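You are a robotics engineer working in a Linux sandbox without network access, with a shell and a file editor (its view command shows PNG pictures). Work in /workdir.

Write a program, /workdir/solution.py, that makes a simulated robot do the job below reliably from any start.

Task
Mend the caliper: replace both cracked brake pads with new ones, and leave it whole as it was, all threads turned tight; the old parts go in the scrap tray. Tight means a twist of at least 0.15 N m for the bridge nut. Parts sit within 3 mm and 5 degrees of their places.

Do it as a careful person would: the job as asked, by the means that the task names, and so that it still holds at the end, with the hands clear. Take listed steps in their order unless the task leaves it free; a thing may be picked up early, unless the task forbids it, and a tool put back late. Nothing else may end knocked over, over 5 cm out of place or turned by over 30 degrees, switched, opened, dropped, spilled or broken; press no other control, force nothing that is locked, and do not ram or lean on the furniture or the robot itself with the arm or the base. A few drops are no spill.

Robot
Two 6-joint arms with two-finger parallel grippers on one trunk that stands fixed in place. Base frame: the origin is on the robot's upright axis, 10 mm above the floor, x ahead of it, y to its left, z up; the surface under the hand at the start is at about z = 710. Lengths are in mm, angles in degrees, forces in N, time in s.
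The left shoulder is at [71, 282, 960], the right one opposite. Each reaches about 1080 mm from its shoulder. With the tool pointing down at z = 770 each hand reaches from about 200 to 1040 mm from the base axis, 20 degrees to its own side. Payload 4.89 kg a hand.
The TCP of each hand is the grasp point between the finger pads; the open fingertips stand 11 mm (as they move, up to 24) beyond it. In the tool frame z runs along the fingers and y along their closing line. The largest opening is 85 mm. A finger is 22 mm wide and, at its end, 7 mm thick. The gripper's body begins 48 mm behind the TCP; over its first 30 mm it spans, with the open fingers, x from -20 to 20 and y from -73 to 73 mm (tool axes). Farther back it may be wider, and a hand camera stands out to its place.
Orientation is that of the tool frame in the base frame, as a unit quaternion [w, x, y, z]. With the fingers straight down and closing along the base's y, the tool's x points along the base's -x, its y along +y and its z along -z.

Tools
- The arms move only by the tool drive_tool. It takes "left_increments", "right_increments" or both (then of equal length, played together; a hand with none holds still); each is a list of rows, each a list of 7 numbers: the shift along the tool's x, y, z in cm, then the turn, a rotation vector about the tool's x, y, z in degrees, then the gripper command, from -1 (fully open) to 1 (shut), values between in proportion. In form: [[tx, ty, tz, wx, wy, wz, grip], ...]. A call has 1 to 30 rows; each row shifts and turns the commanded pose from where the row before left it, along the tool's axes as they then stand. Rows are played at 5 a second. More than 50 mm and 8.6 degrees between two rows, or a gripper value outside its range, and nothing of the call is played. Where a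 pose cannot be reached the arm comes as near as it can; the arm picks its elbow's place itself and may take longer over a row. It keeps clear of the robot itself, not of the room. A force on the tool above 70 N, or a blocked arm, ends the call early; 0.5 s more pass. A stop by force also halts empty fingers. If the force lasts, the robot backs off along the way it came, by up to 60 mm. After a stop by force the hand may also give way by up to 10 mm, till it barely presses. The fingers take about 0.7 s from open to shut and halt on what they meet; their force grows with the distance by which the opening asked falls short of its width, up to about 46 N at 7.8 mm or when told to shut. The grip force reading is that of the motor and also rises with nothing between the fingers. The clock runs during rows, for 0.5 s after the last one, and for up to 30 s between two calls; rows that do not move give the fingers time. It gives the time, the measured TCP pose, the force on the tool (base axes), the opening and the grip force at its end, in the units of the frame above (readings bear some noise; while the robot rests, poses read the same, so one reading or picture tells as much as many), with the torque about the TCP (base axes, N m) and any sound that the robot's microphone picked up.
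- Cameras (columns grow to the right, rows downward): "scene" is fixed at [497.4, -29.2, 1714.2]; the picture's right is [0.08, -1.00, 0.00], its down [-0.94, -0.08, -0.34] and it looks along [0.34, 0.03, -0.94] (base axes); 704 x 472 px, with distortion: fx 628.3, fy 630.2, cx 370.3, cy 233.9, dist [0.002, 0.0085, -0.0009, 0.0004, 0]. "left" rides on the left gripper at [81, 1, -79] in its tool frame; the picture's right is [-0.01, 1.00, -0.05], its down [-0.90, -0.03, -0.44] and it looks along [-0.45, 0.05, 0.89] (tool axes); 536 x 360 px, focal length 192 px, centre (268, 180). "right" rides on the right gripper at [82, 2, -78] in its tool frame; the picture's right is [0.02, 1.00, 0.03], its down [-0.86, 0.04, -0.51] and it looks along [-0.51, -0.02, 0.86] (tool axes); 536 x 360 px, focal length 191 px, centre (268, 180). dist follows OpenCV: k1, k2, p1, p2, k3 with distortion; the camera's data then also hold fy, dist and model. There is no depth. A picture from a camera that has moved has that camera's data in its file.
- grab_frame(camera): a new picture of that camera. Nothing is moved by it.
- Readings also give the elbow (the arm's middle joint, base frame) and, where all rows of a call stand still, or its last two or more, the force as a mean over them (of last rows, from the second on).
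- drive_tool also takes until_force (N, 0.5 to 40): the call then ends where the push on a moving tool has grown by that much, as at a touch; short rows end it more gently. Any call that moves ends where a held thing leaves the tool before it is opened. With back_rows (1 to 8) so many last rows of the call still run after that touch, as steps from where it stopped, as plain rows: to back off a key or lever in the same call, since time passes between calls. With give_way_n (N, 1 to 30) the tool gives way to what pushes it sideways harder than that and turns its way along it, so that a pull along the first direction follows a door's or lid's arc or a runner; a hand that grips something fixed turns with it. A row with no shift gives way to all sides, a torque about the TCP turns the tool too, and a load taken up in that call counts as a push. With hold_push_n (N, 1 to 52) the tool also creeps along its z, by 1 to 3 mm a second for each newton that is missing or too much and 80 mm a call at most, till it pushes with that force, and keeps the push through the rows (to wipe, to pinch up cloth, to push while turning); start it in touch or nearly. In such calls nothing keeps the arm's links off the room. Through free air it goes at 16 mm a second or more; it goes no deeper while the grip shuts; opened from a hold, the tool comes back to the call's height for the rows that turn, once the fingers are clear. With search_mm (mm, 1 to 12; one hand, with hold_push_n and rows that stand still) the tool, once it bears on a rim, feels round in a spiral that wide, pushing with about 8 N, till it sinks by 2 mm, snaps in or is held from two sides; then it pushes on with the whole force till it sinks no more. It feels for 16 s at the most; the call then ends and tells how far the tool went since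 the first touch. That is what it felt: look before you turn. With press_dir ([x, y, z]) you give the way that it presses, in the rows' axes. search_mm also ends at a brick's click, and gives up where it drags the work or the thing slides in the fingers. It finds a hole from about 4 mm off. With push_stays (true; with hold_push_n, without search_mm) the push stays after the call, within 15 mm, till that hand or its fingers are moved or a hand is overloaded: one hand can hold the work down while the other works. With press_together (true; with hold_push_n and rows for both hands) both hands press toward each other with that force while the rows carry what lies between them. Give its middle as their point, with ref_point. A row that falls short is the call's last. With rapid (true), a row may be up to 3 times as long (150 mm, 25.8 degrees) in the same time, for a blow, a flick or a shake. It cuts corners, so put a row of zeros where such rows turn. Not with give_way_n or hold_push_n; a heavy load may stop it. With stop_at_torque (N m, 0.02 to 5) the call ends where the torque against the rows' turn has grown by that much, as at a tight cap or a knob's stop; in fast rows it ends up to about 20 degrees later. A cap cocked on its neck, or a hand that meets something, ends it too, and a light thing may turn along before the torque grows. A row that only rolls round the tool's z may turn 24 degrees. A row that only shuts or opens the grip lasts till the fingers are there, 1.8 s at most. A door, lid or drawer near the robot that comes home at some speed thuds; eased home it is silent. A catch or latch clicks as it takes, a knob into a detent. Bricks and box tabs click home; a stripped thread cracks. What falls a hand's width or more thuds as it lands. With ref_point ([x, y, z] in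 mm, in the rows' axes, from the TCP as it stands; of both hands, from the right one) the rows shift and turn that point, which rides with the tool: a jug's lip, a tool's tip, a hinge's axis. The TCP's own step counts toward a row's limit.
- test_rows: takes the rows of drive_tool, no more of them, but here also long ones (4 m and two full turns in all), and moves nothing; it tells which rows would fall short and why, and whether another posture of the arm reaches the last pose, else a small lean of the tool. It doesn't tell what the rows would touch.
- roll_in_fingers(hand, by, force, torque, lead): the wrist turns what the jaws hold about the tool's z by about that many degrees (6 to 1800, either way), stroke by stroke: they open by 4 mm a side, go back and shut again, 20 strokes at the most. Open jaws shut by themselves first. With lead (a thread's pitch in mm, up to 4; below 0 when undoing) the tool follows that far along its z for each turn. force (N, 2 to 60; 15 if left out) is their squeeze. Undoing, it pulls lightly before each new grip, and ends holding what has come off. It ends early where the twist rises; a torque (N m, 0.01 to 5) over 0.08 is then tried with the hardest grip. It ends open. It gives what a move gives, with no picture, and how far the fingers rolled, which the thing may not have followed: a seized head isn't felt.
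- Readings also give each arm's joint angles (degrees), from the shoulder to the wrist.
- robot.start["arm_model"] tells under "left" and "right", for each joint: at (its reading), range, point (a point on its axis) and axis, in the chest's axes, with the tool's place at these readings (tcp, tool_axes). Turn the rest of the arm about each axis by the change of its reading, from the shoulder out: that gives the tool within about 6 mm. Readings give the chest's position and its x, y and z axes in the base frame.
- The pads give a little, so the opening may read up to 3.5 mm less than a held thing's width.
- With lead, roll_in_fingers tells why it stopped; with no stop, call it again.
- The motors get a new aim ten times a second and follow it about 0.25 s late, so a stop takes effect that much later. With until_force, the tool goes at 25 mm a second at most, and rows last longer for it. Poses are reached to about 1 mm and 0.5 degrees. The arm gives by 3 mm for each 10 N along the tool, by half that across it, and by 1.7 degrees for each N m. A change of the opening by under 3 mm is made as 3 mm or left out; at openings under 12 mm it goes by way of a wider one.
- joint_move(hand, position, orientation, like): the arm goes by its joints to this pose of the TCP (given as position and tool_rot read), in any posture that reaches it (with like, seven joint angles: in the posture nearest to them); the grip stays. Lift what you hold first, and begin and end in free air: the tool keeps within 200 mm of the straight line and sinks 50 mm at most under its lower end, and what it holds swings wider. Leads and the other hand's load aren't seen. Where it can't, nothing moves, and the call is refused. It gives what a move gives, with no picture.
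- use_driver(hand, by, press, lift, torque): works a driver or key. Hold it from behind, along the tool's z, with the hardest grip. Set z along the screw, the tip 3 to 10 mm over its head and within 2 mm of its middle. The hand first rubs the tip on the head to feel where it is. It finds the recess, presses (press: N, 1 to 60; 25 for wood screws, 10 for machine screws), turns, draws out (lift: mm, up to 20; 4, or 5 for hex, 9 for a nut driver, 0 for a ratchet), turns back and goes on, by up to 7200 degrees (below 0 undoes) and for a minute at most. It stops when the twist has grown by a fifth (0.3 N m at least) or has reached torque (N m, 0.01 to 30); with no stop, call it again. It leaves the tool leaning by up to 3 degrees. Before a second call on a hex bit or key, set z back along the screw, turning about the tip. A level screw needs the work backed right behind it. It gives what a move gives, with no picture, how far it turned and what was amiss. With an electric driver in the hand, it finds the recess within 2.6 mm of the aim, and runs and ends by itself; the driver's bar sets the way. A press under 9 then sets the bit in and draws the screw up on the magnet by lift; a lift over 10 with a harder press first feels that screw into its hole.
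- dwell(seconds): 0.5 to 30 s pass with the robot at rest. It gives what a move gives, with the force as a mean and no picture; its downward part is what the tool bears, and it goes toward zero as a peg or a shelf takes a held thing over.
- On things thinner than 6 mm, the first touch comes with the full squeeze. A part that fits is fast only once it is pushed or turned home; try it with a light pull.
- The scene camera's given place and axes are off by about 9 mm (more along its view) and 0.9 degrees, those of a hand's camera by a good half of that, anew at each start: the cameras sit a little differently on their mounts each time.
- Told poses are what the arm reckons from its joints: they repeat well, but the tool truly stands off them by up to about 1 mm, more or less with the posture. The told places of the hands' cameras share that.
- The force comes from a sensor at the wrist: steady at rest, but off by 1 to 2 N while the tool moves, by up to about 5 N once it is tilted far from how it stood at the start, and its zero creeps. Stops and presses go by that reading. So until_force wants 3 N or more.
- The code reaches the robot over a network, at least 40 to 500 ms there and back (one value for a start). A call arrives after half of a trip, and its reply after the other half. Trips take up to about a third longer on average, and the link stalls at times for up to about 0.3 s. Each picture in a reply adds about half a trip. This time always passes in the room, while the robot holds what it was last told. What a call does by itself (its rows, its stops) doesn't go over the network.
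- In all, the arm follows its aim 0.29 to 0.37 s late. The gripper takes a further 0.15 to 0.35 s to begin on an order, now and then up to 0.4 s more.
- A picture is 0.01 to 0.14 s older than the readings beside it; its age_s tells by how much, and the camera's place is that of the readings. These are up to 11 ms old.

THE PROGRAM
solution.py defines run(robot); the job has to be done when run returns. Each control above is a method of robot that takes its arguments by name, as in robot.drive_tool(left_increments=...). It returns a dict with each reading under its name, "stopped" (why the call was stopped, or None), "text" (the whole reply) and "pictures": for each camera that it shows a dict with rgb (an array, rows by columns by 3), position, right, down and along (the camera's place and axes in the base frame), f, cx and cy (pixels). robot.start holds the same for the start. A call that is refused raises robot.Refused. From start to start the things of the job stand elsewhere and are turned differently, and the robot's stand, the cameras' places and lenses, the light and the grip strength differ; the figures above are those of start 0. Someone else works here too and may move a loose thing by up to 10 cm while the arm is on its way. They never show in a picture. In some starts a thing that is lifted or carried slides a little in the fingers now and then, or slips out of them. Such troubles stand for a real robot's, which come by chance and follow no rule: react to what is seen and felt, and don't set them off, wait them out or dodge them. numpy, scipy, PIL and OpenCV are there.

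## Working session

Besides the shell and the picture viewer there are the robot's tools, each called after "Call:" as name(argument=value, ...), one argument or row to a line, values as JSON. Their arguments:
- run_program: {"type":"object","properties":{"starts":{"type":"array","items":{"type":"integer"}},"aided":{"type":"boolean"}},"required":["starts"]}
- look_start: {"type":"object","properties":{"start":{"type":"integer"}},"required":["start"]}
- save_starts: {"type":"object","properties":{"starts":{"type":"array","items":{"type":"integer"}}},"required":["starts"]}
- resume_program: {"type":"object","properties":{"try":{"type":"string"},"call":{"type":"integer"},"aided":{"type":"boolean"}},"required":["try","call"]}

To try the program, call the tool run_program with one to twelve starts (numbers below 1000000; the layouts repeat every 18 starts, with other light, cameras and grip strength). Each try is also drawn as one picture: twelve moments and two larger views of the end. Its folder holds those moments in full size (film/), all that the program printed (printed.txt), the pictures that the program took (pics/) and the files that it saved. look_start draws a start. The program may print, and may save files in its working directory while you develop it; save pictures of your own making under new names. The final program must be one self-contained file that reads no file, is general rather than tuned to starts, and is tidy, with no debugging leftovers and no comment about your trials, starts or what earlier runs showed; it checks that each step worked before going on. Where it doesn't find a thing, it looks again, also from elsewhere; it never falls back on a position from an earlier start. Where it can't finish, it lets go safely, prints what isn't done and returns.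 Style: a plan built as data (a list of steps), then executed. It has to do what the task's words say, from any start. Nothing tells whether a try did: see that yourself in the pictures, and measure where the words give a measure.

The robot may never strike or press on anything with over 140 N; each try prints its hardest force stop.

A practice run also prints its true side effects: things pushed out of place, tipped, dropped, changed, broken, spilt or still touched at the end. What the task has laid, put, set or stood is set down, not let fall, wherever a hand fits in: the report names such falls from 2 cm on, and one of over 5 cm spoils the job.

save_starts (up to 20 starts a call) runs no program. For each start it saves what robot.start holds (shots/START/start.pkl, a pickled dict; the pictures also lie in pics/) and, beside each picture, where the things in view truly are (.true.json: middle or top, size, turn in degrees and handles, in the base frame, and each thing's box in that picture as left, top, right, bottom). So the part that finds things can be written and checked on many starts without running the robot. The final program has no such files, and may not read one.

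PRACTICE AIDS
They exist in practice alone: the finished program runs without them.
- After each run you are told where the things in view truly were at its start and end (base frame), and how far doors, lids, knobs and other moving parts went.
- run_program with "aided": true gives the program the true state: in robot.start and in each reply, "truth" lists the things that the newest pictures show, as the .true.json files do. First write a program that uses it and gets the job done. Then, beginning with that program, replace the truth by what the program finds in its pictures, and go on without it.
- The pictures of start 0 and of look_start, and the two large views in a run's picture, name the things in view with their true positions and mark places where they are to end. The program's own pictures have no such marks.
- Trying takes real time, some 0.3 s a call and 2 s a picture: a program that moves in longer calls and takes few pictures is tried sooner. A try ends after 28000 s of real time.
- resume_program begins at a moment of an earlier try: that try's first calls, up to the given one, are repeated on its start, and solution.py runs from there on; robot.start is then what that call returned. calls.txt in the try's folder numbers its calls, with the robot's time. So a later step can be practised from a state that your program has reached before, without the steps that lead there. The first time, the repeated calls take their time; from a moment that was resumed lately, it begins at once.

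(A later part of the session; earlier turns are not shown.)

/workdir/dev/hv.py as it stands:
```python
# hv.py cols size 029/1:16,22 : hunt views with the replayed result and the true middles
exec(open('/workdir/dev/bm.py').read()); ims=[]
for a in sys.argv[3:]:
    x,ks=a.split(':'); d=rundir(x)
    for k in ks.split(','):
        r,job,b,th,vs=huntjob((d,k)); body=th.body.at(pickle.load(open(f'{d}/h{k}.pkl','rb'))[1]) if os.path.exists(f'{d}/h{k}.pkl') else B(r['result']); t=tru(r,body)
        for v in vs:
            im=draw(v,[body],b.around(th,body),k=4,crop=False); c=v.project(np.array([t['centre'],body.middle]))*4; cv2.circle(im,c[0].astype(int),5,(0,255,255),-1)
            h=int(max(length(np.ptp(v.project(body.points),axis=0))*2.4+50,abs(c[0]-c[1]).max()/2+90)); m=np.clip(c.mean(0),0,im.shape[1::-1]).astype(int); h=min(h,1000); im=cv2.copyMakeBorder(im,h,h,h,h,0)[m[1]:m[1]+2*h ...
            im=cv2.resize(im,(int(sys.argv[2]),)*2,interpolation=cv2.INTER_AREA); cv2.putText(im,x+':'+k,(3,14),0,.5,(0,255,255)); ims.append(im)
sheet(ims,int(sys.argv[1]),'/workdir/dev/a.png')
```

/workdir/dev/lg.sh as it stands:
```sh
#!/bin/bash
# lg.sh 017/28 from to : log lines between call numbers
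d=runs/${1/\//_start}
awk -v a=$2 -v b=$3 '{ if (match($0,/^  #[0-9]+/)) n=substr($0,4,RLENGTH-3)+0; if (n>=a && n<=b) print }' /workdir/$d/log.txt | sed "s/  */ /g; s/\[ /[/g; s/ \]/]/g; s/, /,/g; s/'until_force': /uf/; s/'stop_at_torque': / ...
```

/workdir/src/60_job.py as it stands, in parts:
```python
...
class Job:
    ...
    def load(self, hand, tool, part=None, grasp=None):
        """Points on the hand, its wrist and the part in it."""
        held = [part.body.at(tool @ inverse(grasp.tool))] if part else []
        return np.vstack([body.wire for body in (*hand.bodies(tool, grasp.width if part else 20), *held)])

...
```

```bash
cd /workdir && dev/lg.sh 036/116 104 126 150; dev/lg.sh 036/116 136 142 150;  dev/lg.sh 036/115 314 320 150; python dev/hv.py 6 260 036/116:16 036/121:49,86 036/114:59
```

```text
 #105 t244 l n22 d[7.4 -29.8 0.6] wz-120 g85 p [708.5,118.5,866.7] F [0.4,0.0,-1.4] Mz 0.0 w 85.3 0.1 
 m10 track caliper v[102,104,106] ok [0.87] [-0.1 0.2 0.2 0 0 -0] err [-0.4 -0.1 -0] yaw 0.5 tilt 0.0/0
 m10 hunt left nut v[102,104,106] ok [0.17,0.8] [-57.4 101.9 -85.9 -60.6 -81.3 81.3] err [-0.3 0.6 0.1] yaw -28.6 tilt 90.0/90 None 7.2s
 grip left w15 c11 lean 0 effort 11 roll 90->38
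 #107 t260 l n14 d[-99.3 90.2 0.9] wz60 g22 p [631.2,236.2,865.3] F [0.7,-0.5,-1.0] Mz 0.03 w 22.3 0.1 
 m11 track left nut v[108] ok [0.8,0.69,0.65] [-0.1 -0.1 -0.3 -0.2 -0.1 -0.1] err [0 0.6 0.2] yaw -28.4 tilt 90.2/90
 #109 t263 l n12 d[56.6 -7.4 91.8] g22 p [598.5,190.1,773.7] F [0.3,-0.4,-1.3] Mz 0.03 w 22.3 0.1 
 m12 track left nut v[110] NO [0.56,0.41,0.44] err [0 0.6 0.2] yaw -28.4 tilt 90.2/90
 m13 track left nut v[110] NO [0.56,0.48,0.49] err [0 0.6 0.2] yaw -28.4 tilt 90.2/90
 #111 t270 l n30 d[-5.9 17.5 -92] wz177 g85 p [621.6,206.4,866.1] F [0.3,-0.2,-0.9] Mz 0.0 w 85.3 0.1 
 #112 t272 l n3 g85 p [621.6,206.4,866.0] F [0.6,-0.7,-0.8] Mz 0.01 w 85.3 0.0 
 #114 t277 l n21 d[7.3 -30.5 -0.2] wz-120 g85 p [583.6,204.0,865.8] F [1.1,-0.7,0.0] Mz 0.03 w 85.3 0.0 
 #116 t282 l n22 d[7 -30 0.2] wz-120 g85 p [604.8,172.8,865.3] F [0.3,-0.4,-0.6] Mz 0.01 w 85.3 0.1 
 m15 track caliper v[113,115,117] ok [0.86] [-0.1 0.5 -0.1 0 0 0] err [0.1 -0.2 -0.1] yaw 0.5 tilt 0.0/0
 m16 track rack v[113,115,117] ok [0.95] [0.6 0.5 0.2 0 0 -0] err [-0.4 0.3 -0.2] yaw 0.3 tilt 0.0/0
 m16 hunt left nut v[113,115,117] ok [0.12,0.78] [0 0.1 10.7 0.1 -179.5 -0.3] err [0.1 0.7 0.1] yaw -28.9 tilt 90.0/90 None 7.2s
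 grip left w15 c4 lean 15 effort 81 roll 90->38
 #118 t301 l n16 d[-73.1 -24.4 -11.9] wz64 g22 p [640.9,246.2,867.7] F [0.3,-1.6,-1.4] Mz -0.04 w 22.0 0.2 
 m17 track left nut v[119] ok [0.91] [-0.1 -0.2 -0.3 0 0.4 0] err [-0.1 0.5 0.3] yaw -29.4 tilt 90.0/90
 #120 t305 l n12 d[31.1 -7.3 106.3] wz1 g22 p [606.5,199.3,773.5] F [0.8,-0.4,-1.5] Mz 0.0 w 22.0 0.1 
 m18 track left nut v[121] ok [0.67,0.59,0.44] [0 0.1 0.1 0.2 1.3 0.1] err [0 0.5 0.2] yaw 29.3 tilt 89.8/90
 m19 track left nut v[121] NO [0.67,0.69,0.49] err [0 0.5 0.2] yaw 29.3 tilt 89.8/90
 m20 track left nut v[119,121] ok [0.75,0.58,0.55] [0 -0.2 -0.1 0.1 -0.3 0.2] err [-0.1 0.5 0.4] yaw 29.6 tilt 89.7/90
 #122 t306 l n4 d[-2.5 -0.7 10.3] wz1 g22 p [607.1,199.0,762.8] F [1.2,-0.7,-0.9] Mz -0.03 w 22.0 0.0 
 #123 t308 l n11 d[-5.6 -0.1 21.3] g22 {uf5} p [607.2,198.9,756.4] F [0.9,-0.7,-0.5] Mz -0.03 w 22.0 0.1 stopped in row 6 (left hand): the force on th
 #124 t309 l n2 g22 p [607.2,198.9,756.4] F [0.9,-0.6,-0.8] Mz -0.02 w 22.0 0.3 
>> the fingers meet something beside the left nut [#124 t309]
 #125 t311 l n3 g30 p [607.2,198.9,756.4] F [1.2,-0.8,-1.1] Mz -0.04 w 29.9 0.0 
 #126 t313 l n5 d[6.4 0 -24.2] g30 {uf30} p [607.1,199.0,780.8] F [1.4,-1.1,-2.3] Mz -0.05 w 29.9 0.1 
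 #137 t362 l n13 d[50.5 -56.6 86.3] wz4 g22 p [591.4,204.3,770.1] F [-0.6,-1.7,-0.9] Mz 0.13 w 22.0 0.1 
 m26 track left nut v[138] ok [0.35,0.4,0.73] [2.9 0.7 0 0.8 -3.4 20.3] err [-0.2 0.5 -0.2] yaw 26.6 tilt 90.5/90
 m27 track left nut v[136,138] ok [0.7,0.49,0.56] [0 0 0 0.3 0.5 0.4] err [-0.2 0.5 -0.2] yaw 27.1 tilt 90.8/90
 m28 track left nut v[136,138] NO [0.69,0.5,0.52] err [-0.2 0.5 -0.2] yaw 27.1 tilt 90.8/90
 #139 t365 l n7 d[0.9 5.9 9.5] wz3 g22 p [597.3,199.6,762.5] F [0.4,-0.2,-0.5] Mz 0.01 w 22.0 0.1 
 #140 t366 l n11 d[0.7 7.8 20.6] g22 {uf5} p [598.4,199.0,760.8] F [0.3,-0.6,-1.2] Mz 0.03 w 22.0 0.0 stopped in row 4 (left hand): the force on the t
 #141 t367 l n2 g22 p [598.4,199.0,761.0] F [0.4,-0.6,-1.2] Mz 0.01 w 22.0 0.0 
>> the fingers meet something beside the left nut [#141 t367]
 #142 t369 l n3 g30 p [598.3,200.0,761.0] F [0.3,-0.8,-0.3] Mz 0.01 w 29.9 0.2 
 #314 t781 l n11 d[0 0 22] g18 {uf5} p [675.5,310.3,811.8] F [0.6,-0.4,1.1] Mz -0.02 w 17.9 0.2 
 #315 t783 l n3 g0 p [675.4,310.3,811.7] F [0.6,-0.3,0.7] Mz -0.01 w 4.8 94.0 
 #316 t785 l n6 d[0 0 -22.7] g0 {uf30} p [675.0,310.6,834.4] F [1.1,0.6,-2.0] Mz -0.01 w 4.8 94.2 
 #317 t786 l n1 d[0 0 0.5] g0 p [675.1,310.5,834.0] F [0.8,0.2,-1.8] Mz -0.01 w 4.8 94.5 
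 #318 t790 l n17 d[-164.3 107.4 -53.2] wz9 g13 p [796.5,155.8,887.5] F [0.7,0.8,0.8] Mz -0.02 w 12.9 0.0 
>> DROP near new pad 14/19 [#318 t790]
 #319 t792 l n3 g21 p [796.6,156.1,887.1] F [0.5,0.6,1.4] Mz -0.01 w 20.7 0.8 heard: thud
 #320 t794 l n5 d[0 0 -25] g21 {uf30} p [796.7,156.4,912.1] F [0.6,0.2,0.6] Mz -0.02 w 20.7 0.0 Traceback (most recent call last):
  File "/workdir/dev/hv.py", line 8, in <module>
    im=draw(v,[body],b.around(th,body),k=4,crop=False); c=v.project(np.array([t['centre'],body.middle]))*4; cv2.circle(im,c[0].astype(int),5,(0,255,255),-1)
                                                                              ~^^^^^^^^^^
TypeError: 'NoneType' object is not subscriptable
```

View /workdir/dev/a.png

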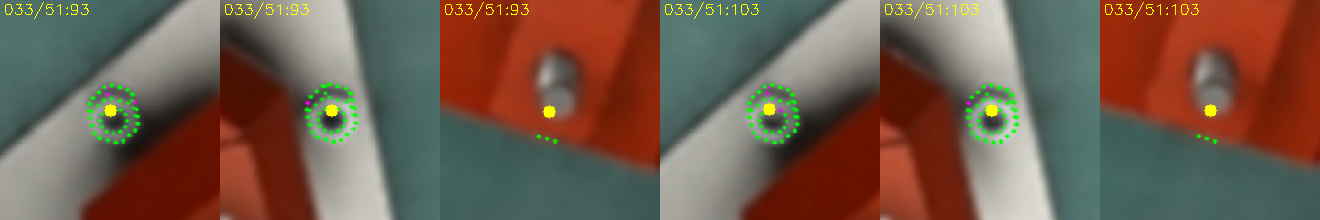

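```bash
cd /workdir && sed -i "s/t=tru(r,body)$/t=tru(r,body) or dict(centre=body.middle)/" dev/hv.py && python dev/hv.py 6 260 036/116:16 036/121:49,86 036/114:59; grep "#123 \|#140 " runs/036_start116/log.txt | cut -c130-; ls runs/036_start116/film; python - <<'E'
import cv2,pickle,numpy as np
ims=[cv2.cvtColor(np.asarray(pickle.load(open(f'/workdir/runs/036_start116/v{k}.pkl','rb'))['picture']['rgb'],np.uint8),cv2.COLOR_RGB2BGR) for k in (119,121,138)]
cv2.imwrite('/workdir/dev/b.png',np.hstack(ims))
E
```

```text
opped in row 6 (left hand): the force on the tool changed by as much as was asked; the commanded pose now lies on the row's line
pped in row 4 (left hand): the force on the tool changed by as much as was asked; the commanded pose now lies on the row's line
00_0s.png
01_31s.png
02_75s.png
03_109s.png
04_136s.png
05_171s.png
06_260s.png
07_357s.png
08_450s.png
09_589s.png
10_873s.png
11_1031s.png
```

View /workdir/dev/a.png

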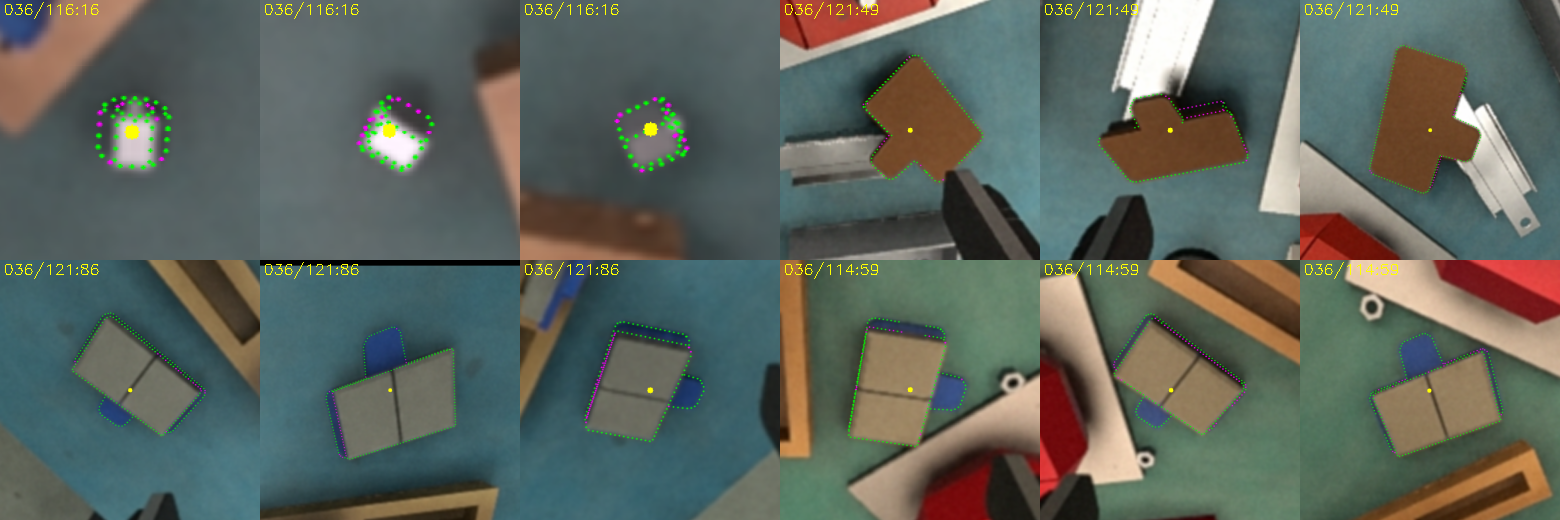

